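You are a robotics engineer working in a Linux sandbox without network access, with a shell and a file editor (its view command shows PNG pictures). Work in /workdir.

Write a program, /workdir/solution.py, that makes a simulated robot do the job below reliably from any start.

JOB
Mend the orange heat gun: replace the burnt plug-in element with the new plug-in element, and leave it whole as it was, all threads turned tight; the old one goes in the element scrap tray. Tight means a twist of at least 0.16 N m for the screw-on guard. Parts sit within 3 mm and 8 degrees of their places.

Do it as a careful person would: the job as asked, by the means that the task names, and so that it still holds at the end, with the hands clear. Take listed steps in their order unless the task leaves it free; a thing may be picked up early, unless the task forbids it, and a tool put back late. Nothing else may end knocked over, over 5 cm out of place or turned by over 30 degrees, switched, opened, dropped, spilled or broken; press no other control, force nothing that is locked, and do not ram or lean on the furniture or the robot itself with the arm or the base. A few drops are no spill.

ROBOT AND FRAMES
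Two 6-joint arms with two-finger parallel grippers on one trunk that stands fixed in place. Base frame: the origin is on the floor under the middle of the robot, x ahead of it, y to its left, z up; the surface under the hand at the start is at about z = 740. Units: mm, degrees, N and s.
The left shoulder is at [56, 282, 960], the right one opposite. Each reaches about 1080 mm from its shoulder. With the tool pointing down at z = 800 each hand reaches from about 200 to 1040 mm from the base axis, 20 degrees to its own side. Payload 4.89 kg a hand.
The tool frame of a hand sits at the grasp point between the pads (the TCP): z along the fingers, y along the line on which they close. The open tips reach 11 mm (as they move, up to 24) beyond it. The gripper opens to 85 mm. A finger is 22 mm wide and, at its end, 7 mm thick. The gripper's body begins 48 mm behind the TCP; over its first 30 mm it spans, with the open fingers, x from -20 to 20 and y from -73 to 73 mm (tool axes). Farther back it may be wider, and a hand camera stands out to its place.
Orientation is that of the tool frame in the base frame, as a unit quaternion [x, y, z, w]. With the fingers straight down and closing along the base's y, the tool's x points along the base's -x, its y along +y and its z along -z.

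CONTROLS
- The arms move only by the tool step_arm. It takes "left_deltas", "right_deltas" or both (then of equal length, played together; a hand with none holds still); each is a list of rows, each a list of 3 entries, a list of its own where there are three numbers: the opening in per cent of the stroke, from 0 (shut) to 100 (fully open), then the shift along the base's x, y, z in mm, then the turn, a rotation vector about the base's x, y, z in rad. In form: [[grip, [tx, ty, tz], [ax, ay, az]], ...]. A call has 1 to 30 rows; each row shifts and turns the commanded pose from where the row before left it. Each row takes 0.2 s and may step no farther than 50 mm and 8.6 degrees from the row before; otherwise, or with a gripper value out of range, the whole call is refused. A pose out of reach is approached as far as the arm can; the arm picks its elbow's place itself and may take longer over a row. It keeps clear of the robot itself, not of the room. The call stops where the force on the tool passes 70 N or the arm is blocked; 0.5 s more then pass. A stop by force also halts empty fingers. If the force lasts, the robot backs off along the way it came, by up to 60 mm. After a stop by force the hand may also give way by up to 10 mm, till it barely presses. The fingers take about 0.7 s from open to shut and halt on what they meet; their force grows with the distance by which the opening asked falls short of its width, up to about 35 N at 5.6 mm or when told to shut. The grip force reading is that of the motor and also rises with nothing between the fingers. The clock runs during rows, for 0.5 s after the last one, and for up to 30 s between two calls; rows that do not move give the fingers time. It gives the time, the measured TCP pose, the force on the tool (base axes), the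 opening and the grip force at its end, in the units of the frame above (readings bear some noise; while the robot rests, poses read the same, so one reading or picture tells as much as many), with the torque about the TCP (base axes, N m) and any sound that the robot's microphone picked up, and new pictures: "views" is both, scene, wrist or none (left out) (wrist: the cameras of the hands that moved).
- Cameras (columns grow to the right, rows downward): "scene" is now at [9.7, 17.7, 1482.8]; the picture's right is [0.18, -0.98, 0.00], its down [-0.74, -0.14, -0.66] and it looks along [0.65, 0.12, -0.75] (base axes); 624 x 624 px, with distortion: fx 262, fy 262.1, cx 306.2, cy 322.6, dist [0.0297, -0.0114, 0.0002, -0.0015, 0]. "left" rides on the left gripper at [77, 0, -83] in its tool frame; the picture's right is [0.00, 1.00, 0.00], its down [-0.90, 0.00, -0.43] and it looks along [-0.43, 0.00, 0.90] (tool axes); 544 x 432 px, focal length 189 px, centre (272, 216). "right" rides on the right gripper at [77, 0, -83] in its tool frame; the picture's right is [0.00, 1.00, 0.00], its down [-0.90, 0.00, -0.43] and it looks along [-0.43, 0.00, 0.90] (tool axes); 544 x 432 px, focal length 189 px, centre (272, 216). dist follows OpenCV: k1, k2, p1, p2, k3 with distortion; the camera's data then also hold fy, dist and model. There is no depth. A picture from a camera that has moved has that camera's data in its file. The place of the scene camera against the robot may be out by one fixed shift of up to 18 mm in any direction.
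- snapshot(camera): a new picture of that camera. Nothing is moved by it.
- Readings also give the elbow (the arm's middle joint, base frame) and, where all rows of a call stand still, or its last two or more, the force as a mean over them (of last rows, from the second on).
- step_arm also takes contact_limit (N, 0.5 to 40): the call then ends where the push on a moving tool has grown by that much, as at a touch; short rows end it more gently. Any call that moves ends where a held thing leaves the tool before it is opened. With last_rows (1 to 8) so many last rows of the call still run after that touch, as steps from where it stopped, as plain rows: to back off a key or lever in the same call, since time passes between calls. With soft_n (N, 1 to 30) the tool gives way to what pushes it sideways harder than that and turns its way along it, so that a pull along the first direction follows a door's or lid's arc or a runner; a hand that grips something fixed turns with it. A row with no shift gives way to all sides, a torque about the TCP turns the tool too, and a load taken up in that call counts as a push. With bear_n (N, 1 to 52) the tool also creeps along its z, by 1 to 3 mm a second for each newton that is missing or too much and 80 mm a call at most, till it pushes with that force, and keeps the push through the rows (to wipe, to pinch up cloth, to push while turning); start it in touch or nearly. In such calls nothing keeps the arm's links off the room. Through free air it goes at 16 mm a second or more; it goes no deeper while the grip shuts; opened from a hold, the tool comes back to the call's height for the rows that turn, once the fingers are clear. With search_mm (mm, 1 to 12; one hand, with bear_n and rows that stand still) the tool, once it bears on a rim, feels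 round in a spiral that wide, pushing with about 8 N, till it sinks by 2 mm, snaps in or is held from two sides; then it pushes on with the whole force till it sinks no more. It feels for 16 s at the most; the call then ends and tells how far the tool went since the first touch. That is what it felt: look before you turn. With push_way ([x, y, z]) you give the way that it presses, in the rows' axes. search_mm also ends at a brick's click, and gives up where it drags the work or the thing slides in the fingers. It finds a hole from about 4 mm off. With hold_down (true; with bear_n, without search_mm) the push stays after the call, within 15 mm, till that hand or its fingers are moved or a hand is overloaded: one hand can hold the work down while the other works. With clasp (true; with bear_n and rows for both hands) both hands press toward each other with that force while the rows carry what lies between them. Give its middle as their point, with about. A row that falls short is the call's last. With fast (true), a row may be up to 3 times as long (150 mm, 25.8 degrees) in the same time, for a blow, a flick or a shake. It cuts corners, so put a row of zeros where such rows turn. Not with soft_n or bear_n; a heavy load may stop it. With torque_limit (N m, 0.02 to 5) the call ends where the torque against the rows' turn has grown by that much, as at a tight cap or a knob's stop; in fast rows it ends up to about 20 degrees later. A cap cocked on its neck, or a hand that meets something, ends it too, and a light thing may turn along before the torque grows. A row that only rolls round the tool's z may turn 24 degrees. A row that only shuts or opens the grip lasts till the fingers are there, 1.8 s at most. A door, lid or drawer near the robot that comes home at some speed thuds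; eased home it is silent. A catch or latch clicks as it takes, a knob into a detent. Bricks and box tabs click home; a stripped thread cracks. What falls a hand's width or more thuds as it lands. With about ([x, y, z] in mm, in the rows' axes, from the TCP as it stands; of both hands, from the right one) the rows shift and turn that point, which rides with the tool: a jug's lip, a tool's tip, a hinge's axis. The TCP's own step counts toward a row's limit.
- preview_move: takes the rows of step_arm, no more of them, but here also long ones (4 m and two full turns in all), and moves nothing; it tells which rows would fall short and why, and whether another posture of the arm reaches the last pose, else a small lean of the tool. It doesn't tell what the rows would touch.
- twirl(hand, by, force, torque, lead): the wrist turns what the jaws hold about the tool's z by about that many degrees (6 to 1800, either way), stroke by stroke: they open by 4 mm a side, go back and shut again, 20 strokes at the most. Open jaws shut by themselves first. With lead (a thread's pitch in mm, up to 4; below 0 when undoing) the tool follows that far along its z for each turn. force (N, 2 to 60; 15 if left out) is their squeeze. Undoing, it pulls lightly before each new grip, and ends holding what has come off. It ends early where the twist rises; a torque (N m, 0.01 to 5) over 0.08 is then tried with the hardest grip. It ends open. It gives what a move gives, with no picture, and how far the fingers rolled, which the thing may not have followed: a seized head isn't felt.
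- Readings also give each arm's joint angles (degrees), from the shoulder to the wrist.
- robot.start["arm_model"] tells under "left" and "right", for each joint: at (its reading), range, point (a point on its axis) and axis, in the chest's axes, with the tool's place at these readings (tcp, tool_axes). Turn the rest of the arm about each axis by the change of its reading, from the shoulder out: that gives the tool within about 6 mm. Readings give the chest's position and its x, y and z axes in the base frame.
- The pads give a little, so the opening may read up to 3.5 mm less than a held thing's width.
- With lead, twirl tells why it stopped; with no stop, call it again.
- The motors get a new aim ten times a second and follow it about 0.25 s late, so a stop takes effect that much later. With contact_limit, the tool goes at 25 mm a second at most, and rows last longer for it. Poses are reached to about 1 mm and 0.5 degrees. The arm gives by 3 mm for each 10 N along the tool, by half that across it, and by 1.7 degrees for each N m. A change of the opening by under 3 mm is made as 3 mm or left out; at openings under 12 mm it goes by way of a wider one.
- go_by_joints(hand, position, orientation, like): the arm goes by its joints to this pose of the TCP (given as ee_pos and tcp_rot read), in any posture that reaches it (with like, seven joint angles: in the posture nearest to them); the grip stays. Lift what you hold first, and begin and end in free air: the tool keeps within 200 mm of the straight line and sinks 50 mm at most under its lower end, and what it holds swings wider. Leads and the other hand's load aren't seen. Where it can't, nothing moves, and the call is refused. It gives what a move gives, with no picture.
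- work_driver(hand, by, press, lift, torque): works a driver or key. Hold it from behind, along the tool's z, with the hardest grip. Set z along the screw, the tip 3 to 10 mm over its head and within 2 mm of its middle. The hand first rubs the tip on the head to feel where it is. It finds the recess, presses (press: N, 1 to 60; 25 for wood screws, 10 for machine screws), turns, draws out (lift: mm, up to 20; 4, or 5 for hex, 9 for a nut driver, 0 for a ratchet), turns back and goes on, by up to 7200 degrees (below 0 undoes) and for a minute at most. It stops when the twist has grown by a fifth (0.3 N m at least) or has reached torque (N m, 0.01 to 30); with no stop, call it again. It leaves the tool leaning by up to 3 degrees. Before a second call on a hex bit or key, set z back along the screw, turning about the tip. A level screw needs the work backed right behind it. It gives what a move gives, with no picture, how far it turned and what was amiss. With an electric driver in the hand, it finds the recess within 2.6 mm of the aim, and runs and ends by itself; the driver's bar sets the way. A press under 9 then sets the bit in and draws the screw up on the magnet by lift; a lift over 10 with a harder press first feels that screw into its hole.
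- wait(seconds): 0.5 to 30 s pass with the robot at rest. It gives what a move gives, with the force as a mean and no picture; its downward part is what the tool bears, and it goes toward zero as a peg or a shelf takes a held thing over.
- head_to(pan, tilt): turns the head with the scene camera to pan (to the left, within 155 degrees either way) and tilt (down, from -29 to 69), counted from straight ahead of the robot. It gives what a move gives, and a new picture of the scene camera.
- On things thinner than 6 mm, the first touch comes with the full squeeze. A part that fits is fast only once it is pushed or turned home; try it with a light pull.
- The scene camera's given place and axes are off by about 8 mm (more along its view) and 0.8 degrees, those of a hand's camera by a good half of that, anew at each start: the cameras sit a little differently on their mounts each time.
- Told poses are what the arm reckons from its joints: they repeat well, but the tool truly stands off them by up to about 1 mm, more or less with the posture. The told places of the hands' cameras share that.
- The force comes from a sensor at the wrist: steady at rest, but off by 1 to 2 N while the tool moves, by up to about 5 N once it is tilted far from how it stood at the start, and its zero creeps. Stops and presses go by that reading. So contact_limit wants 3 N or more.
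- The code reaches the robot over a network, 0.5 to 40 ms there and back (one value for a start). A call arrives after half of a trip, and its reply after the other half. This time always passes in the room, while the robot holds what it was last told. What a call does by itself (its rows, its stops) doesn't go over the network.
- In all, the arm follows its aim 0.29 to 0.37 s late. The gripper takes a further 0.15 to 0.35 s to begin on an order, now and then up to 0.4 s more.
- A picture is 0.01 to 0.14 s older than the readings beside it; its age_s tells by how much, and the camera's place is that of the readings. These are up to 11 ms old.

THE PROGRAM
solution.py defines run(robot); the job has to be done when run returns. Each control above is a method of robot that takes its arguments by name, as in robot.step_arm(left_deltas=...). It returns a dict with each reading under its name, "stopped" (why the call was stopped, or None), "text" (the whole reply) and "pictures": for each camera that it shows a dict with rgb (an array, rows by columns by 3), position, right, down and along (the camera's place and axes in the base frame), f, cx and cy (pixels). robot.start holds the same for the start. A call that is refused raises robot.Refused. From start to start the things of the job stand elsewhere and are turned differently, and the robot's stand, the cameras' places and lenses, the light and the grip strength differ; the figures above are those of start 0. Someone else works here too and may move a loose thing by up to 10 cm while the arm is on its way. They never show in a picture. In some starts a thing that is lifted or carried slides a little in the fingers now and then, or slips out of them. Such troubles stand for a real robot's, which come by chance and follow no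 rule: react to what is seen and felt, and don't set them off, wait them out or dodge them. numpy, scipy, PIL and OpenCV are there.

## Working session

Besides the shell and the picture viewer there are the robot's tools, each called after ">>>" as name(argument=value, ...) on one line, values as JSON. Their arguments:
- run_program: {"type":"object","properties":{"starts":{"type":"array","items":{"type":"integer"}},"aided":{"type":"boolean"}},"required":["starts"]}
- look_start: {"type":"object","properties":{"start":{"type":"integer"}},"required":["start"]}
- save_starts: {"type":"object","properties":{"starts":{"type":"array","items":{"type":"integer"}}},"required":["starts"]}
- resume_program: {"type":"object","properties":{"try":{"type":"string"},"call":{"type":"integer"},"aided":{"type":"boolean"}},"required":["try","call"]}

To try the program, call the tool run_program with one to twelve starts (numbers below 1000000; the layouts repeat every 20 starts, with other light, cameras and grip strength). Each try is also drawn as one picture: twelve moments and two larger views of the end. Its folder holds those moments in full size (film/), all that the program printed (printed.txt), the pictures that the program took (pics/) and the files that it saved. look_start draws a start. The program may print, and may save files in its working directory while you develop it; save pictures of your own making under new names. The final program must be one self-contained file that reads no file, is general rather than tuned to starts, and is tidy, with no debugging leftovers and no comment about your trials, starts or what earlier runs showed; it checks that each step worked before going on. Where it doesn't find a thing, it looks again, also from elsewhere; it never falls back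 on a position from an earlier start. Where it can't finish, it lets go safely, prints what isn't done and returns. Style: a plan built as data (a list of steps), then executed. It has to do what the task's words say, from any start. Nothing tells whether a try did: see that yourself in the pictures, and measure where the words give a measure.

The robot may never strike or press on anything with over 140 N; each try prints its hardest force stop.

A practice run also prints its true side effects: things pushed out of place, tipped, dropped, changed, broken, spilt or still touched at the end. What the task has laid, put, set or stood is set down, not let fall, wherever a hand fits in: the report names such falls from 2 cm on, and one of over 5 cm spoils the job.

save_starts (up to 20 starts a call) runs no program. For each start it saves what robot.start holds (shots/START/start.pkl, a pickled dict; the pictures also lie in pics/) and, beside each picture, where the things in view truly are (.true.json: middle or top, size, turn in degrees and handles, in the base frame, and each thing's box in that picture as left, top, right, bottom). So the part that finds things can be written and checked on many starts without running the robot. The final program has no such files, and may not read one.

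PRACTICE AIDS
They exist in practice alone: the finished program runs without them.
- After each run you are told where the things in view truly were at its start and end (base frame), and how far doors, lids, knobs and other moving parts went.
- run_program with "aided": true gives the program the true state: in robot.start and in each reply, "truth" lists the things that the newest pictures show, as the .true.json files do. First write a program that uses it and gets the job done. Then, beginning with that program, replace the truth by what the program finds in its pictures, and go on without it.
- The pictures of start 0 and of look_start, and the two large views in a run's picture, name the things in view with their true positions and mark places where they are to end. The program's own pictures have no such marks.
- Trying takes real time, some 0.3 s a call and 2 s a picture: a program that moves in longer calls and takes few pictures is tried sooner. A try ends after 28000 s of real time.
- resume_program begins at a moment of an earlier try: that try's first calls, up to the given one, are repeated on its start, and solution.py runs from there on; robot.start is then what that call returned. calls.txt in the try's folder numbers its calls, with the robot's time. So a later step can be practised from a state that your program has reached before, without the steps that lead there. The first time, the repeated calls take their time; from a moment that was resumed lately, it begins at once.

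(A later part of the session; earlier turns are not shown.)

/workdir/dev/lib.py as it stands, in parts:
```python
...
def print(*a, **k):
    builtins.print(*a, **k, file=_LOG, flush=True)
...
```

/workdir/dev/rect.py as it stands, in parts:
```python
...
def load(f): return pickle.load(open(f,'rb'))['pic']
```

```bash
cd /workdir; awk '/TEST FALL outlet/,0' runs/040_start0/log.txt | grep -v "snapshot\|grip_heading" | sed 's/ e=\[.*\]\[[^]]*\]//' | cut -c1-210 | head -100
```

```text
TEST FALL outlet tube 1054 T[tube [601, 120, 931] top 980 yaw -93 tilt 0]
> find_dropped outlet tube
  #427 [598] r step_ p=[600.9 117.8 1053.9] h=-82.5 z=[-0.2 -0.0] j7=-62.8 f=[0.9 -0.8 -0.4] w=84.7 
  #432 [600] r step_ p=[600.9 117.9 1060.9] h=-82.5 z=[-0.2 -0.0] j7=-62.8 f=[1.3 0.0 -0.2] w=84.7 
  #434 [601] r step_ p=[603.0 118.4 1060.9] h=-82.5 z=[-0.2 -0.0] j7=-62.9 f=[0.9 -0.1 0.4] w=84.7 
< sight rim -> [602.18 118.92 980.19 -82.39 0. ] support 1.00
< is_on_gun outlet tube -> True T[tube [601, 120, 931] top 980 yaw -93 tilt 0]
< find_dropped outlet tube -> None T[tube [601, 120, 931] top 980 yaw -93 tilt 0]
  #437 [602] r step_ p=[602.3 118.1 1017.9] h=-82.5 z=[-0.2 -0.0] j7=-62.9 f=[1.1 0.2 0.4] w=84.7 
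< sight rim -> [602.65 118.63 980.19 -82.39 0. ] support 1.00
  #439 [604] r step_ p=[602.2 118.2 1017.8] h=97.5 z=[0.0 0.0] j7=117.1 f=[1.4 -0.1 0.0] w=84.7 
< sight rim -> [602.64 118.92 980.19 -82.39 0. ] support 0.97
  #441 [607] r step_ p=[602.1 118.4 1018.3] h=-82.0 z=[-0.1 0.1] j7=-63.3 f=[0.6 0.0 -0.4] w=84.7 
< measure_on_gun rim -> [602.63 118.8 980.1 -82.39 0. ] T[tube [601, 120, 931] top 980 yaw -93 tilt 0]
> grasp outlet tube [602.63 118.8 980.1 -82.39 0. ] -82.39
  #442 [608] r step_ p=[601.3 118.5 1006.3] h=-82.1 z=[-0.1 0.1] j7=-63.2 f=[0.8 0.2 0.0] w=59.8 
< sight rim -> [602.66 118.97 980.1 -82.39 0. ] support 1.00
  #444 [611] r step_* p=[601.5 118.6 955.0] h=-82.1 z=[-0.1 0.1] j7=-63.2 f=[1.1 -0.3 -0.4] w=59.8 
  #445 [612] r step_ p=[601.5 118.6 955.3] h=-82.1 z=[-0.1 0.1] j7=-63.2 f=[1.3 -0.4 -0.3] w=59.8 
  #446 [614] r step_ p=[601.5 118.6 955.3] h=-82.1 z=[-0.1 0.1] j7=-63.2 f=[1.4 -0.2 0.4] w=35.3 
< fit_in_hand view -> [602.87 118.63 980.38 -82.13 0.68] T[tube [601, 120, 931] top 980 yaw -93 tilt 0] expected [602.55 118.79 980.1 -82.13 0.09] bias 0.00 support 0.82
< grasp outlet tube -> True T[tube [601, 120, 931] top 980 yaw -93 tilt 0]
  #448 [618] r step_* p=[601.0 118.8 1040.6] h=-82.1 z=[-0.2 0.1] j7=-63.2 f=[1.1 0.2 -0.7] w=35.3 
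< free_spot outlet tube -> [ 361.44 -246. 838.19 -82.39 0. ] T[tube [601, 119, 973] top 1022 yaw -93 tilt 0]
> set_down [ 361.44 -246. 838.19 -82.39 0. ]
  #450 [620] r step_ p=[601.1 118.9 1061.3] h=-82.1 z=[-0.1 0.1] j7=-63.2 f=[0.6 -0.3 -0.8] w=35.3 
  #452 [621] r step_ p=[528.1 6.9 1060.7] h=-82.1 z=[0.2 0.2] j7=-67.7 f=[1.1 0.2 -0.3] w=0.0 ## heard: pop, thud | stopped in row 5 (right hand): the held thing left the tool; the commanded pose is now the mea
> find_dropped outlet tube
  #453 [623] r step_ p=[527.9 6.6 1060.4] h=-82.1 z=[0.1 0.1] j7=-67.7 f=[0.9 0.4 -0.2] w=84.7 
> retrieve outlet tube [ 528.1 6.9 1060.7]
> seek rim [528.1 6.9 838.19 -82.39 0. ] 150
  #458 [624] r step_ p=[528.3 6.8 968.7] h=-82.1 z=[0.1 0.1] j7=-67.7 f=[1.2 0.1 0.0] w=84.7 
< sight rim -> [640.15 -55.94 838.19 -82.39 0. ] support 1.00
< seek rim -> [640.15 -55.94 838.19 -82.39 0. ]
< retrieve outlet tube -> [640.15 -55.94 838.19 -82.39 0. ] T[tube [534, 7, 761] top 792 yaw -20 tilt 93]
< find_dropped outlet tube -> None T[tube [534, 7, 761] top 792 yaw -20 tilt 93]
> pick_up outlet tube
  #461 [626] r step_ p=[528.3 6.7 1061.1] h=-82.5 z=[0.2 0.0] j7=-67.4 f=[0.7 -0.2 -0.2] w=59.8 
  #463 [628] r step_ p=[640.2 -55.9 1061.1] h=-82.5 z=[-0.1 0.1] j7=-76.7 f=[0.7 -0.2 -0.1] w=59.8 
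  #464 [630] r step_ p=[640.1 -55.7 876.7] h=-82.5 z=[0.2 0.0] j7=-76.6 f=[0.6 -0.2 0.3] w=59.8 
< sight rim -> None
> retrieve outlet tube [640.15 -55.94 838.19 -82.39 0. ]
> seek rim [640.15 -55.94 838.19 -82.39 0. ] 150
  #470 [632] r step_ p=[640.3 -55.7 968.6] h=-82.5 z=[0.2 0.0] j7=-76.6 f=[0.6 0.0 -0.1] w=84.7 
  #472 [633] r step_ p=[640.4 -55.7 968.4] h=-82.5 z=[0.2 0.0] j7=-76.6 f=[0.7 -0.3 -0.1] w=84.7 
< sight rim -> [665.57 -76.5 838.19 -82.39 0. ] support 0.58
  #478 [635] r step_ p=[640.3 -55.8 1060.8] h=-82.5 z=[0.2 0.0] j7=-76.6 f=[0.6 -0.3 -0.1] w=84.7 
  #480 [636] r step_ p=[580.2 -106.3 1061.1] h=-82.5 z=[0.1 0.1] j7=-79.1 f=[0.8 0.0 0.1] w=84.7 
  #481 [638] r step_ p=[580.4 -106.2 968.1] h=-82.5 z=[-0.2 -0.0] j7=-79.1 f=[0.6 0.1 0.0] w=84.7 
< sight rim -> [654.82 -87.9 838.19 -82.39 0. ] support 0.88
< seek rim -> [654.82 -87.9 838.19 -82.39 0. ]
< retrieve outlet tube -> [654.82 -87.9 838.19 -82.39 0. ] T[tube [534, 7, 761] top 792 yaw -20 tilt 93]
  #484 [639] r step_ p=[579.4 -106.2 1060.9] h=-82.5 z=[-0.1 -0.1] j7=-79.1 f=[1.2 0.0 -0.9] w=59.8 
  #486 [641] r step_ p=[655.0 -88.4 1060.9] h=-82.5 z=[-0.2 -0.0] j7=-79.7 f=[1.1 -0.2 -0.7] w=59.8 
  #487 [643] r step_ p=[655.1 -88.1 876.3] h=-82.5 z=[-0.2 -0.0] j7=-79.7 f=[0.8 0.0 -0.4] w=59.8 
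< sight rim -> None
> retrieve outlet tube [654.82 -87.9 838.19 -82.39 0. ]
> seek rim [654.82 -87.9 838.19 -82.39 0. ] 150
  #493 [644] r step_ p=[654.9 -88.2 968.8] h=-82.5 z=[-0.1 -0.1] j7=-79.7 f=[1.1 0.7 0.1] w=84.7 
  #495 [646] r step_ p=[654.9 -88.2 968.6] h=-82.5 z=[-0.2 -0.0] j7=-79.7 f=[1.1 0.8 0.0] w=84.7 
< sight rim -> [676.32 -83.24 838.19 -82.39 0. ] support 1.00
< seek rim -> [676.32 -83.24 838.19 -82.39 0. ]
< retrieve outlet tube -> [676.32 -83.24 838.19 -82.39 0. ] T[tube [534, 7, 761] top 792 yaw -20 tilt 93]
  #498 [648] r step_ p=[676.3 -83.4 876.3] h=-82.5 z=[-0.2 -0.0] j7=-79.8 f=[0.3 -0.3 -0.1] w=59.8 
< sight rim -> None
> retrieve outlet tube [676.32 -83.24 838.19 -82.39 0. ]
> seek rim [676.32 -83.24 838.19 -82.39 0. ] 150
  #504 [649] r step_ p=[676.1 -83.1 968.3] h=-82.5 z=[-0.2 -0.0] j7=-79.8 f=[1.1 0.2 -0.4] w=84.7 
  #506 [650] r step_ p=[676.1 -83.0 968.1] h=-82.5 z=[-0.2 -0.0] j7=-79.8 f=[1.2 0.0 0.0] w=84.7 
< sight rim -> [682.26 -81.62 838.19 -82.39 0. ] support 0.97
< seek rim -> [682.26 -81.62 838.19 -82.39 0. ]
< retrieve outlet tube -> [682.26 -81.62 838.19 -82.39 0. ] T[tube [534, 7, 761] top 792 yaw -20 tilt 93]
  #509 [652] r step_ p=[682.3 -81.8 876.7] h=-82.0 z=[0.1 -0.1] j7=-80.4 f=[0.5 0.1 0.4] w=59.8 
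< sight rim -> [687.63 -99.2 838.19 -82.39 0. ] support 0.58
  #512 [653] r step_ p=[687.6 -98.7 876.7] h=-82.5 z=[0.2 0.0] j7=-81.3 f=[0.9 0.0 0.0] w=59.8 
< sight rim -> None
> retrieve outlet tube [687.63 -99.2 838.19 -82.39 0. ]
> seek rim [687.63 -99.2 838.19 -82.39 0. ] 150
  #518 [655] r step_ p=[687.4 -98.5 968.4] h=-82.5 z=[0.2 0.0] j7=-81.3 f=[1.3 -0.2 0.3] w=84.7 
  #520 [656] r step_ p=[687.5 -99.8 968.2] h=-82.5 z=[0.2 0.0] j7=-81.4 f=[0.8 0.0 -0.1] w=84.7 
< sight rim -> [685.62 -86.42 838.19 -82.39 0. ] support 0.98
< seek rim -> [685.62 -86.42 838.19 -82.39 0. ]
< retrieve outlet tube -> [685.62 -86.42 838.19 -82.39 0. ] T[tube [534, 7, 761] top 792 yaw -20 tilt 93]
  #523 [658] r step_ p=[685.9 -86.3 875.9] h=-82.5 z=[0.1 -0.1] j7=-80.3 f=[1.2 -0.3 -0.2] w=59.8 
< sight rim -> None
> retrieve outlet tube [685.62 -86.42 838.19 -82.39 0. ]
> seek rim [685.62 -86.42 838.19 -82.39 0. ] 150
  #529 [659] r step_ p=[685.9 -86.3 968.0] h=-82.5 z=[0.2 0.0] j7=-80.3 f=[1.1 -0.1 -0.5] w=84.7 
  #531 [660] r step_ p=[686.0 -86.3 967.9] h=-82.5 z=[0.2 0.0] j7=-80.3 f=[1.2 -0.1 -0.3] w=84.7 
< sight rim -> [685.16 -82.58 838.19 -82.39 0. ] support 0.97
< seek rim -> [685.16 -82.58 838.19 -82.39 0. ]
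< retrieve outlet tube -> [685.16 -82.58 838.19 -82.39 0. ] T[tube [534, 7, 761] top 792 yaw -20 tilt 93]
  #534 [662] r step_ p=[684.8 -82.8 876.3] h=-82.5 z=[0.2 0.0] j7=-80.0 f=[1.1 0.0 -0.3] w=59.8 
< sight rim -> [ 686.35 -101.38 838.19 -82.39 0. ] support 0.53
  #536 [664] r step_ p=[684.8 -82.8 876.3] h=-82.0 z=[0.2 0.0] j7=-80.5 f=[1.0 0.3 0.0] w=84.7 
  #538 [666] r step_ p=[684.8 -82.6 1061.5] h=-82.0 z=[0.2 0.0] j7=-80.5 f=[1.6 -0.5 -0.6] w=84.7 
  #540 [668] r step_ p=[453.2 -81.3 1120.8] h=-82.5 z=[-0.2 -0.0] j7=-71.7 f=[1.1 -0.3 -0.3] w=84.7 
  #541 [670] l step_ p=[600.5 189.0 813.3] h=89.9 z=[0.4 -28.6] j7=-92.8 f=[0.0 0.3 0.7] w=72.1 
  #542 [672] l step_ p=[598.6 263.8 941.1] h=89.9 z=[0.4 -28.6] j7=-102.1 f=[-0.3 0.0 0.1] w=72.1 
FINAL T[nozzle [380, 40, 769] top 798 yaw -91 tilt 0] T[guard [375, -101, 767] top 795 yaw -93 tilt 0] T[tube [534, 7, 761] top 792 yaw -20 tilt 93] T[sleeve [527, -4, 761] top 790 yaw -33 tilt 90] T[new p [641
```

```bash
cd /workdir; awk '/===== screw the guard/,0' runs/040_start56/log.txt | grep -v "snapshot\|grip_heading" | sed 's/ e=\[.*\]\[[^]]*\]//' | grep -E "^(<|>)|##|preview|step_\*" | cut -c1-230 | head -70; echo; awk '/===== pull the nozzle/,/===== unscrew/' runs/040_start56/log.txt | grep -E "^(<|>)|##" | cut -c1-200 | head -24
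```

```text
< sight rim -> [702.14 169.03 982.39 -82.55 0. ] support 0.97
< sight rim -> [702.9 168.94 982.39 -82.55 0. ] support 0.92
< measure_on_gun rim -> [702.69 169.03 982.58 -82.55 0. ] 
> pick_up guard
< sight bore -> [468.78 -24.42 797.39 -82.55 0. ] support 1.00
< locate guard -> [468.78 -24.42 797.39 -82.55 0. ] T[guard [467, -25, 767] top 795 yaw -93 tilt 0]
> grasp guard [468.78 -24.42 797.39 -82.55 0. ] -82.55
< sight bore -> [468.74 -25.1 797.39 -82.55 0. ] support 1.00
  #899 [1051] r step_* p=[466.9 -24.8 805.1] h=-82.4 z=[-1.5 11.9] j7=-71.8 f=[-0.9 0.4 0.8] w=76.3 
< fit_in_hand view -> [467.98 -25.59 797.91 -82.42 0.74] T[guard [466, -25, 768] top 795 yaw -93 tilt 0] expected [468.22 -24.5 797.39 -82.42 0.12] bias 0.00 support 0.98
< grasp guard -> True T[guard [466, -25, 768] top 795 yaw -93 tilt 0]
  #903 [1056] r step_ p=[467.3 -25.0 845.5] h=-82.4 z=[-1.7 11.9] j7=-71.9 f=[-0.7 0.2 0.9] w=20.3 ## stopped in row 3 (right hand): the held thing left the tool; the commanded pose is now the measured one
> find_dropped guard
> retrieve guard [467.3 -25. 845.5]
> seek bore [467.3 -25. 797.39 -82.55 0. ] 150
< sight bore -> [356.77 -23.02 797.39 -82.55 0. ] support 0.53
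< sight bore -> [352.93 -26.19 797.39 -82.55 0. ] support 0.58
< sight bore -> None
< sight bore -> None
< sight bore -> None
< seek bore -> None
> find_lying guard [467.3 -25. 845.5]
< search_colours side_gua -> (0.71 [319.91 -21.05 740. 200. 0. ])
< look_down_on guard -> None T[guard [346, -17, 767] top 795 yaw -94 tilt 180]
< search_colours side_gua -> (0.81 [376.77 -13.24 740. 0. 0. ])
< look_down_on guard -> [376.77 -13.24 740. 0. 0. ] T[guard [346, -17, 767] top 795 yaw -94 tilt 180]
< find_lying guard -> [376.77 -13.24 740. 0. 0. ] T[guard [346, -17, 767] top 795 yaw -94 tilt 180]
> stand_up guard [376.77 -13.24 740. 0. 0. ]
< free_spot guard -> [467.25 -25.85 797.39 -82.55 0. ] T[guard [346, -17, 767] top 795 yaw -94 tilt 180]
> take_lying guard [376.77 -13.24 740. 0. 0. ] 180.00 0
  #978 [1107] r step_* p=[377.5 -11.6 770.4] h=180.0 z=[-0.1 0.0] j7=37.1 f=[-0.9 0.3 0.7] w=76.3 
> seek bore [377.3 -11.7 797.39 -82.55 0. ] 150
< sight bore -> None
< sight bore -> [333.67 -20.19 797.39 -82.55 0. ] support 0.53
< sight bore -> None
< sight bore -> [337.64 -23.19 797.39 -82.55 0. ] support 0.55
< sight bore -> None
< seek bore -> None
> find_lying guard [377.3 -11.7 891.7]
< search_colours side_gua -> (0.78 [361.11 -6.85 740. 0. 0. ])
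< look_down_on guard -> None T[guard [332, -12, 767] top 795 yaw -94 tilt 180]
< search_colours side_gua -> (0.76 [334.76 26.26 740. 96. 0. ])
< look_down_on guard -> None T[guard [332, -12, 767] top 795 yaw -94 tilt 180]
< search_colours side_gua -> (0.74 [204.44 43.65 740. 128. 0. ])
< look_down_on guard -> None T[guard [332, -12, 767] top 795 yaw -94 tilt 180]
  #1068 preview right hand would fall short: row 1 (row 1: joint 3 at its end (1 is at the shoulder); short by 224.0 mm and 0.0 degrees; no clear posture reaches the last pose from here)
  #1069 preview right hand would fall short: row 1 (row 1: the arm would meet the other arm; short by 195.0 mm and 0.0 degrees; no clear posture reaches the last pose from here)
  #1070 preview right hand would fall short: row 1 (row 1: the arm would meet the other arm; short by 173.0 mm and 0.0 degrees; no clear posture reaches the last pose from here)
  #1071 preview right hand would fall short: row 1 (row 1: the arm would meet the other arm; short by 155.0 mm and 0.0 degrees; no clear posture reaches the last pose from here)
  #1072 preview right hand would fall short: row 1 (row 1: the arm would meet the other arm; short by 136.0 mm and 0.0 degrees; no clear posture reaches the last pose from here)
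  #1073 preview right hand would fall short: row 1 (row 1: the arm would meet the other arm; short by 115.0 mm and 0.0 degrees; no clear posture reaches the last pose from here)
  #1074 preview right hand would fall short: row 1 (row 1: the arm would meet the other arm; short by 94.0 mm and 0.0 degrees; no clear posture reaches the last pose from here; it does with the tool turned by [30.0, 4.0, 0.0] degr
  #1075 preview right hand would fall short: row 1 (row 1: the arm would meet the other arm; short by 14.0 mm and 0.0 degrees; no clear posture reaches the last pose from here; it does with the tool turned by [15.0, 2.0, 0.0] degr
  #1076 preview right hand would fall short: row 1 (row 1: joint 3 at its end (1 is at the shoulder); short by 224.0 mm and 0.0 degrees; no clear posture reaches the last pose from here)
  #1077 preview right hand would fall short: row 1 (row 1: the arm would meet the other arm; short by 216.0 mm and 0.0 degrees; no clear posture reaches the last pose from here)
  #1078 preview right hand would fall short: row 1 (row 1: the arm would meet the other arm; short by 197.0 mm and 0.0 degrees; no clear posture reaches the last pose from here)
  #1079 preview right hand would fall short: row 1 (row 1: the arm would meet the other arm; short by 176.0 mm and 0.0 degrees; no clear posture reaches the last pose from here)
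  #1080 preview right hand would fall short: row 1 (row 1: the arm would meet the other arm; short by 155.0 mm and 0.0 degrees; no clear posture reaches the last pose from here)
  #1081 preview right hand would fall short: row 1 (row 1: the arm would meet the other arm; short by 135.0 mm and 0.0 degrees; no clear posture reaches the last pose from here)
  #1082 preview right hand would fall short: row 1 (row 1: the arm would meet the other arm; short by 51.0 mm and 0.0 degrees; no clear posture reaches the last pose from here)
  #1083 preview right hand would fall short: row 1 (row 1: the arm would meet the other arm; short by 56.0 mm and 0.0 degrees; no clear posture reaches the last pose from here; it does with the tool turned by [15.0, 2.0, 0.0] degr
  #1084 preview right hand would fall short: row 1 (row 1: the arm would meet the other arm; short by 56.0 mm and 0.0 degrees; no clear posture reaches the last pose from here; it does with the tool turned by [30.0, 4.0, 0.0] degr
  #1085 preview right hand would fall short: row 1 (row 1: the arm would meet the other arm; short by 216.0 mm and 0.0 degrees; no clear posture reaches the last pose from here)
  #1086 preview right hand would fall short: row 1 (row 1: joint 3 at its end (1 is at the shoulder); short by 127.0 mm and 0.0 degrees; no clear posture reaches the last pose from here)
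  #1087 preview right hand would fall short: row 1 (row 1: the arm would meet the other arm; short by 107.0 mm and 0.0 degrees; no clear posture reaches the last pose from here)
  #1088 preview right hand would fall short: row 1 (row 1: the arm would meet the other arm; short by 90.0 mm and 0.0 degrees; no clear posture reaches the last pose from here)
  #1089 preview right hand would fall short: row 1 (row 1: the arm would meet the other arm; short by 77.0 mm and 0.0 degrees; no clear posture reaches the last pose from here)
  #1090 preview right hand would fall short: row 1 (row 1: the arm would meet the other arm; short by 60.0 mm and 0.0 degrees; no clear posture reaches the last pose from here)
  #1091 preview right hand would fall short: row 1 (row 1: the arm would meet the other arm; short by 42.0 mm and 0.0 degrees; no clear posture reaches the last pose from here)
  #1094 preview right hand would fall short: row 1 (row 1: joint 3 at its end (1 is at the shoulder); short by 127.0 mm and 0.0 degrees; no clear posture reaches the last pose from here)

< sight slot -> [ 703.41 169.49 1022.39 -82.18 0. ] support 0.82
< sight slot -> [ 703.62 168.46 1022.39 -82.16 0. ] support 1.00
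< measure_on_gun slot -> [ 703.55 168.81 1023.28 -82.21 0. ] T[nozzle [701, 170, 991] top 1020 yaw -90 tilt 0]
> grasp nozzle [ 703.55 168.81 1023.28 -82.21 0. ] -82.21
< sight slot -> [ 703.27 168.59 1023.28 -82.11 0. ] support 0.79
< fit_in_hand view -> [ 700.55 167.06 1023.28 -72.23 -0.05] T[nozzle [703, 169, 991] top 1020 yaw -90 tilt 0] expected [ 703.1 168.75 1023.28 -82.21 -0.05] bias 0.00 support 0.40
< grasp nozzle -> True T[nozzle [703, 169, 991] top 1020 yaw -90 tilt 0]
  #63 [76] r step_ p=[703.2 168.8 1002.7] h=-81.8 z=[-1.3 12.0] j7=-67.2 f=[-1.4 0.3 1.8] w=40.2 e=[-0.3 -0.1 3.4][0.3 -0.3 0.3] L=[700.9 239.7 817.2] [-6.7 1.3 19.2] ## heard: pop
< free_spot nozzle -> [477.25 109.15 800.39 -82.55 0. ] T[nozzle [703, 169, 1011] top 1040 yaw -90 tilt 0]
> set_down [477.25 109.15 800.39 -82.55 0. ]
  #74 [88] r step_* p=[479.7 108.4 794.4] h=-92.5 z=[0.4 11.9] j7=-50.3 f=[-0.9 0.2 0.7] w=30.4 ## stopped in row 1 (right hand): the held thing left the tool; the commanded pose is now the measured o
> find_dropped nozzle
> retrieve nozzle [479.7 108.4 794.4]
> seek slot [479.7 108.4 800.39 -82.55 0. ] 150
< sight slot -> [481.61 112.84 800.39 -88.87 0. ] support 1.00
< seek slot -> [481.61 112.84 800.39 -88.87 0. ]
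< retrieve nozzle -> [481.61 112.84 800.39 -88.87 0. ] T[nozzle [479, 113, 769] top 798 yaw -97 tilt 0]
< find_dropped nozzle -> None T[nozzle [479, 113, 769] top 798 yaw -97 tilt 0]
> pick_up nozzle
< grip_heading nozzle -> -88.87 T[nozzle [479, 113, 769] top 798 yaw -97 tilt 0]
< sight slot -> [481.55 112.88 800.39 -88.97 0. ] support 1.00
< locate nozzle -> [481.55 112.88 800.39 -88.97 0. ] T[nozzle [479, 113, 769] top 798 yaw -97 tilt 0]
< grip_heading nozzle -> -88.97 T[nozzle [479, 113, 769] top 798 yaw -97 tilt 0]
> grasp nozzle [481.55 112.88 800.39 -88.97 0. ] -88.97
```

```bash
cd /workdir; grep -h -A7 "===== measure the gun" runs/040_start56/log.txt runs/037_start48/log.txt runs/037_start53/log.txt| cut -c1-330; awk '/===== plug the new/,/===== screw/' runs/040_start56/log.txt | grep -E "check_hold|lower_onto .*->|##.*heard|TEST|DROP|find_dropped|leave_seated" | cut -c1-200
```

```text
===== measure the gun
  #20 [28] r step_ p=[782.3 19.6 1063.6] h=179.9 z=[0.1 -0.2] j7=22.3 f=[-1.0 0.1 0.5] w=85.0 e=[0.0 0.3 0.2][-0.2 -0.1 -0.1] 
  #22 [31] r step_ p=[663.0 42.1 1063.3] h=-82.7 z=[0.2 -0.1] j7=-70.0 f=[-0.5 0.2 0.2] w=85.0 e=[0.4 0.7 -0.1][-0.1 -0.2 -0.2] 
  #23 preview right hand would fall short: row 1 (row 1: joint 3 at its end (1 is at the shoulder); short by 35.0 mm and 0.0 degrees; no clear posture reaches the last pose from here; it does with the tool turned by [4.0, -30.0, 0.0] degrees about the base axes)
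  #24 preview right hand would fall short: row 1 (row 1: joint 3 at its end (1 is at the shoulder); short by 19.0 mm and 1.0 degrees; no clear posture reaches the last pose from here; it does with the tool turned by [4.0, -30.0, -3.0] degrees about the base axes)
  #29 [33] r step_ p=[702.8 172.4 1063.2] h=-82.7 z=[-1.7 11.7] j7=-66.1 f=[-0.7 -0.1 0.9] w=85.0 e=[0.2 1.0 -0.2][-0.1 0.2 -0.1] 
  #30 [34] r step_ p=[702.7 171.9 1060.8] h=-82.7 z=[-1.7 11.7] j7=-66.1 f=[-1.0 0.1 0.6] w=85.0 e=[0.1 0.5 0.4][-0.1 0.2 -0.1] 
  #31 snapshot
--
===== measure the gun
  #20 [27] r step_ p=[728.6 19.0 1063.2] h=179.9 z=[-0.2 -0.1] j7=23.7 f=[-0.3 -0.7 0.0] w=85.2 e=[0.1 0.2 0.2][-0.1 0.2 -0.1] 
  #22 [30] r step_ p=[597.4 49.4 1063.7] h=-82.5 z=[-0.2 -0.3] j7=-67.3 f=[0.2 -0.8 0.5] w=85.2 e=[0.5 0.1 0.7][-0.3 0.2 0.0] 
  #29 [32] r step_ p=[637.7 179.2 1063.1] h=-82.5 z=[-0.2 0.1] j7=-60.8 f=[-0.5 -0.4 0.1] w=85.2 e=[0.8 -0.1 0.1][0.1 0.2 0.0] 
  #30 [33] r step_ p=[637.4 179.0 1060.3] h=-82.5 z=[-0.2 0.1] j7=-60.8 f=[-0.1 -0.1 0.6] w=85.2 e=[0.5 -0.3 0.3][0.1 0.2 0.0] 
  #31 snapshot
< sight slot -> [ 648.82 169.19 1022.04 -82.38 0. ] support 0.78
  #33 [34] r step_ p=[649.3 169.1 1060.2] h=-82.5 z=[-0.2 0.2] j7=-61.9 f=[0.1 -0.5 0.1] w=85.2 e=[0.5 -0.1 0.2][0.2 0.2 0.0] 
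--
===== measure the gun
  #20 [27] r step_ p=[681.4 70.1 1062.5] h=-179.9 z=[0.1 -0.1] j7=28.5 f=[0.2 -0.5 0.1] w=85.3 e=[0.2 0.1 -0.4][-0.1 -0.1 0.1] 
  #22 [31] r step_ p=[564.3 86.4 1062.6] h=-82.5 z=[-0.1 -0.1] j7=-63.2 f=[0.5 0.3 0.1] w=85.3 e=[-0.3 0.0 -0.3][-0.1 0.1 0.0] 
  #29 [32] r step_ p=[604.4 217.0 1061.9] h=-82.6 z=[-0.1 -0.1] j7=-57.1 f=[-0.4 -0.4 -0.2] w=85.3 e=[-0.2 0.6 -1.0][-0.1 0.1 -0.1] 
  #30 [34] r step_ p=[604.4 216.5 1059.0] h=-82.6 z=[-0.1 -0.1] j7=-57.1 f=[-0.4 0.3 0.3] w=85.3 e=[-0.2 0.1 -0.9][-0.1 0.1 -0.1] 
  #31 snapshot
< sight slot -> [ 601.1 220.48 1021.89 -82.62 0. ] support 0.81
  #32 [36] r step_ p=[604.3 216.4 1059.1] h=97.4 z=[0.0 -0.2] j7=122.9 f=[-0.6 -0.1 -0.2] w=85.3 e=[-0.2 0.0 -0.6][-0.1 -0.0 -0.1] 
< check_hold -> False T[new p [701, 170, 934] top 979 yaw -94 tilt 0] expected [702.77 169.85 992.59 -82.49 0.12] bias [ 0.13 0.59 -0. 0. 0. ]
< check_hold -> True T[new p [701, 170, 945] top 990 yaw -94 tilt 0] expected [702.86 169.88 992.29 -82.57 -0.03] bias [0.18 0.51 0. 0. 0. ]
TEST FALL new element 985 T[new p [701, 170, 918] top 963 yaw -90 tilt 0]
> find_dropped new element
< find_dropped new element -> None T[new p [701, 170, 918] top 963 yaw -90 tilt 0]
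< check_hold -> True T[new p [701, 171, 928] top 973 yaw -94 tilt 1] expected [703.22 170.11 992.61 -82.29 0.18] bias [-0.43 0.6 -0. 0. 0. ]
< lower_onto new element -> False T[new p [700, 171, 923] top 968 yaw -94 tilt 0]
< check_hold -> False T[new p [555, 200, 785] top 830 yaw -94 tilt 0] expected [557.36 199.61 852.2 -82.51 0.11] bias [-0.43 0.6 -0. 0. 0. ]
< check_hold -> False T[new p [701, 171, 933] top 978 yaw -94 tilt 1] expected [703.46 170.11 992.69 -82.57 -0.03] bias [0.25 0.35 0. 0. 0. ]
< lower_onto new element -> False T[new p [700, 170, 923] top 968 yaw -94 tilt 0]
< check_hold -> False T[new p [701, 171, 934] top 980 yaw -94 tilt 1] expected [703.63 170.36 992.38 -82.4 0.06] bias [ 0.09 0.2 -0. 0. 0. ]
< lower_onto new element -> False T[new p [700, 170, 923] top 968 yaw -94 tilt 0]
< check_hold -> True T[new p [700, 171, 945] top 990 yaw -93 tilt 0] expected [702.1 170.26 992.69 -82.57 -0.03] bias [-0.13 0.04 0. 0. 0. ]
< lower_onto new element -> True T[new p [700, 171, 918] top 963 yaw -93 tilt 0]
  #674 [805] r step_ p=[700.6 169.5 958.0] h=-82.7 z=[-1.4 11.9] j7=-66.3 f=[-3.0 -1.1 23.6] w=28.7 e=[-0.2 -0.4 12.8][0.1 -0.2 -0.1] ## heard: snap
< leave_seated new element -> True T[new p [700, 170, 917] top 962 yaw -93 tilt 0]
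< check_hold -> False T[tube [701, 170, 1024] top 1074 yaw -93 tilt 1] expected [ 703.03 169.4 1080.9 -82.51 0.11] bias [-0.72 0.52 -0.24 0. 0.33]
< check_hold -> True T[tube [701, 170, 1028] top 1077 yaw -93 tilt 0] expected [ 702.82 168.64 1080.19 -82.56 -0.1 ] bias [-0.48 -0.06 -0.02 0. 0.41]
  #752 [894] r step_ p=[701.2 168.7 1054.7] h=-82.5 z=[-1.3 11.7] j7=-66.3 f=[-0.9 0.8 0.8] w=40.2 e=[-0.0 -0.5 0.0][-0.0 -0.4 0.0] ## heard: thud
TEST FALL outlet tube 1055 T[tube [700, 170, 931] top 980 yaw -95 tilt 0]
> find_dropped outlet tube
< find_dropped outlet tube -> None T[tube [700, 170, 931] top 980 yaw -95 tilt 0]
< check_hold -> False T[tube [702, 150, 993] top 1049 yaw -95 tilt 25] expected [ 702.12 169.06 1080.49 -82.67 -0.21] bias [-0.06 0.29 -0.35 0. 0.45]
< check_hold -> False T[tube [546, -199, 794] top 850 yaw -95 tilt 25] expected [ 546.79 -179.55 881.39 -82.75 0.04] bias [-0.06 0.29 -0.35 0. 0.45]
< check_hold -> False T[tube [700, 169, 1025] top 1075 yaw -94 tilt 1] expected [ 702.52 169.48 1080.6 -82.66 0.2 ] bias [-0.5 0.04 -0.31 0. 0.28]
< lower_onto outlet tube -> True T[tube [700, 169, 931] top 981 yaw -94 tilt 1]
```

```bash
cd /workdir; python3 - <<'EOF'
import glob,pickle,re
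for run,key in (('040_start56','guard'),('034_start16','nozzle')):
    out=[]
    for f in sorted(glob.glob(f'runs/{run}/v*.pkl'),key=lambda s:int(s.split('/v')[-1][:-4])):
        d=pickle.load(open(f,'rb'))
        t=[o for o in d['truth'] or [] if key in o['name'] and o.get('tilt',0)>170]
        if t: out.append((f.split('/')[-1][:-4],[round(x) for x in d['p']],t[0]['centre']))
    print(run,len(out),out[:14])
EOF
```

```text
040_start56 19 [('v912', [467, -25, 928], [346.0, -17.0, 767.0]), ('v921', [407, -75, 927], [346.0, -17.0, 767.0]), ('v930', [408, 25, 927], [346.0, -17.0, 767.0]), ('v939', [468, -115, 928], [346.0, -17.0, 767.0]), ('v948', [358, -25, 927], [346.0, -17.0, 767.0]), ('v956', [468, 44, 1063], [346.0, -17.0, 767.0]), ('v963', [276, 4, 933], [346.0, -17.0, 767.0]), ('v972', [352, 47, 932], [346.0, -17.0, 767.0]), ('v990', [377, -12, 927], [332.0, -12.0, 767.0]), ('v999', [317, -62, 927], [332.0, -12.0, 767.0]), ('v1008', [317, 38, 927], [332.0, -12.0, 767.0]), ('v1017', [377, -102, 927], [332.0, -12.0, 767.0]), ('v1026', [267, -12, 927], [332.0, -12.0, 767.0]), ('v1034', [378, 58, 1063], [332.0, -12.0, 767.0])]
034_start16 18 [('v080', [456, 68, 930], [452.0, -15.0, 769.0]), ('v087', [395, 18, 930], [452.0, -15.0, 769.0]), ('v094', [396, 119, 930], [452.0, -15.0, 769.0]), ('v101', [455, -22, 930], [452.0, -15.0, 769.0]), ('v108', [346, 68, 929], [452.0, -15.0, 769.0]), ('v114', [456, 138, 1062], [452.0, -15.0, 769.0]), ('v119', [273, 137, 932], [452.0, -15.0, 769.0]), ('v126', [273, 32, 932], [452.0, -15.0, 769.0]), ('v133', [252, 66, 932], [452.0, -15.0, 769.0]), ('v139', [530, 68, 1063], [452.0, -15.0, 769.0]), ('v144', [448, 60, 932], [452.0, -15.0, 769.0]), ('v156', [509, 268, 1063], [452.0, -15.0, 769.0]), ('v170', [273, 207, 932], [452.0, -15.0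, 769.0]), ('v177', [570, -162, 1063], [452.0, -15.0, 769.0])]
```

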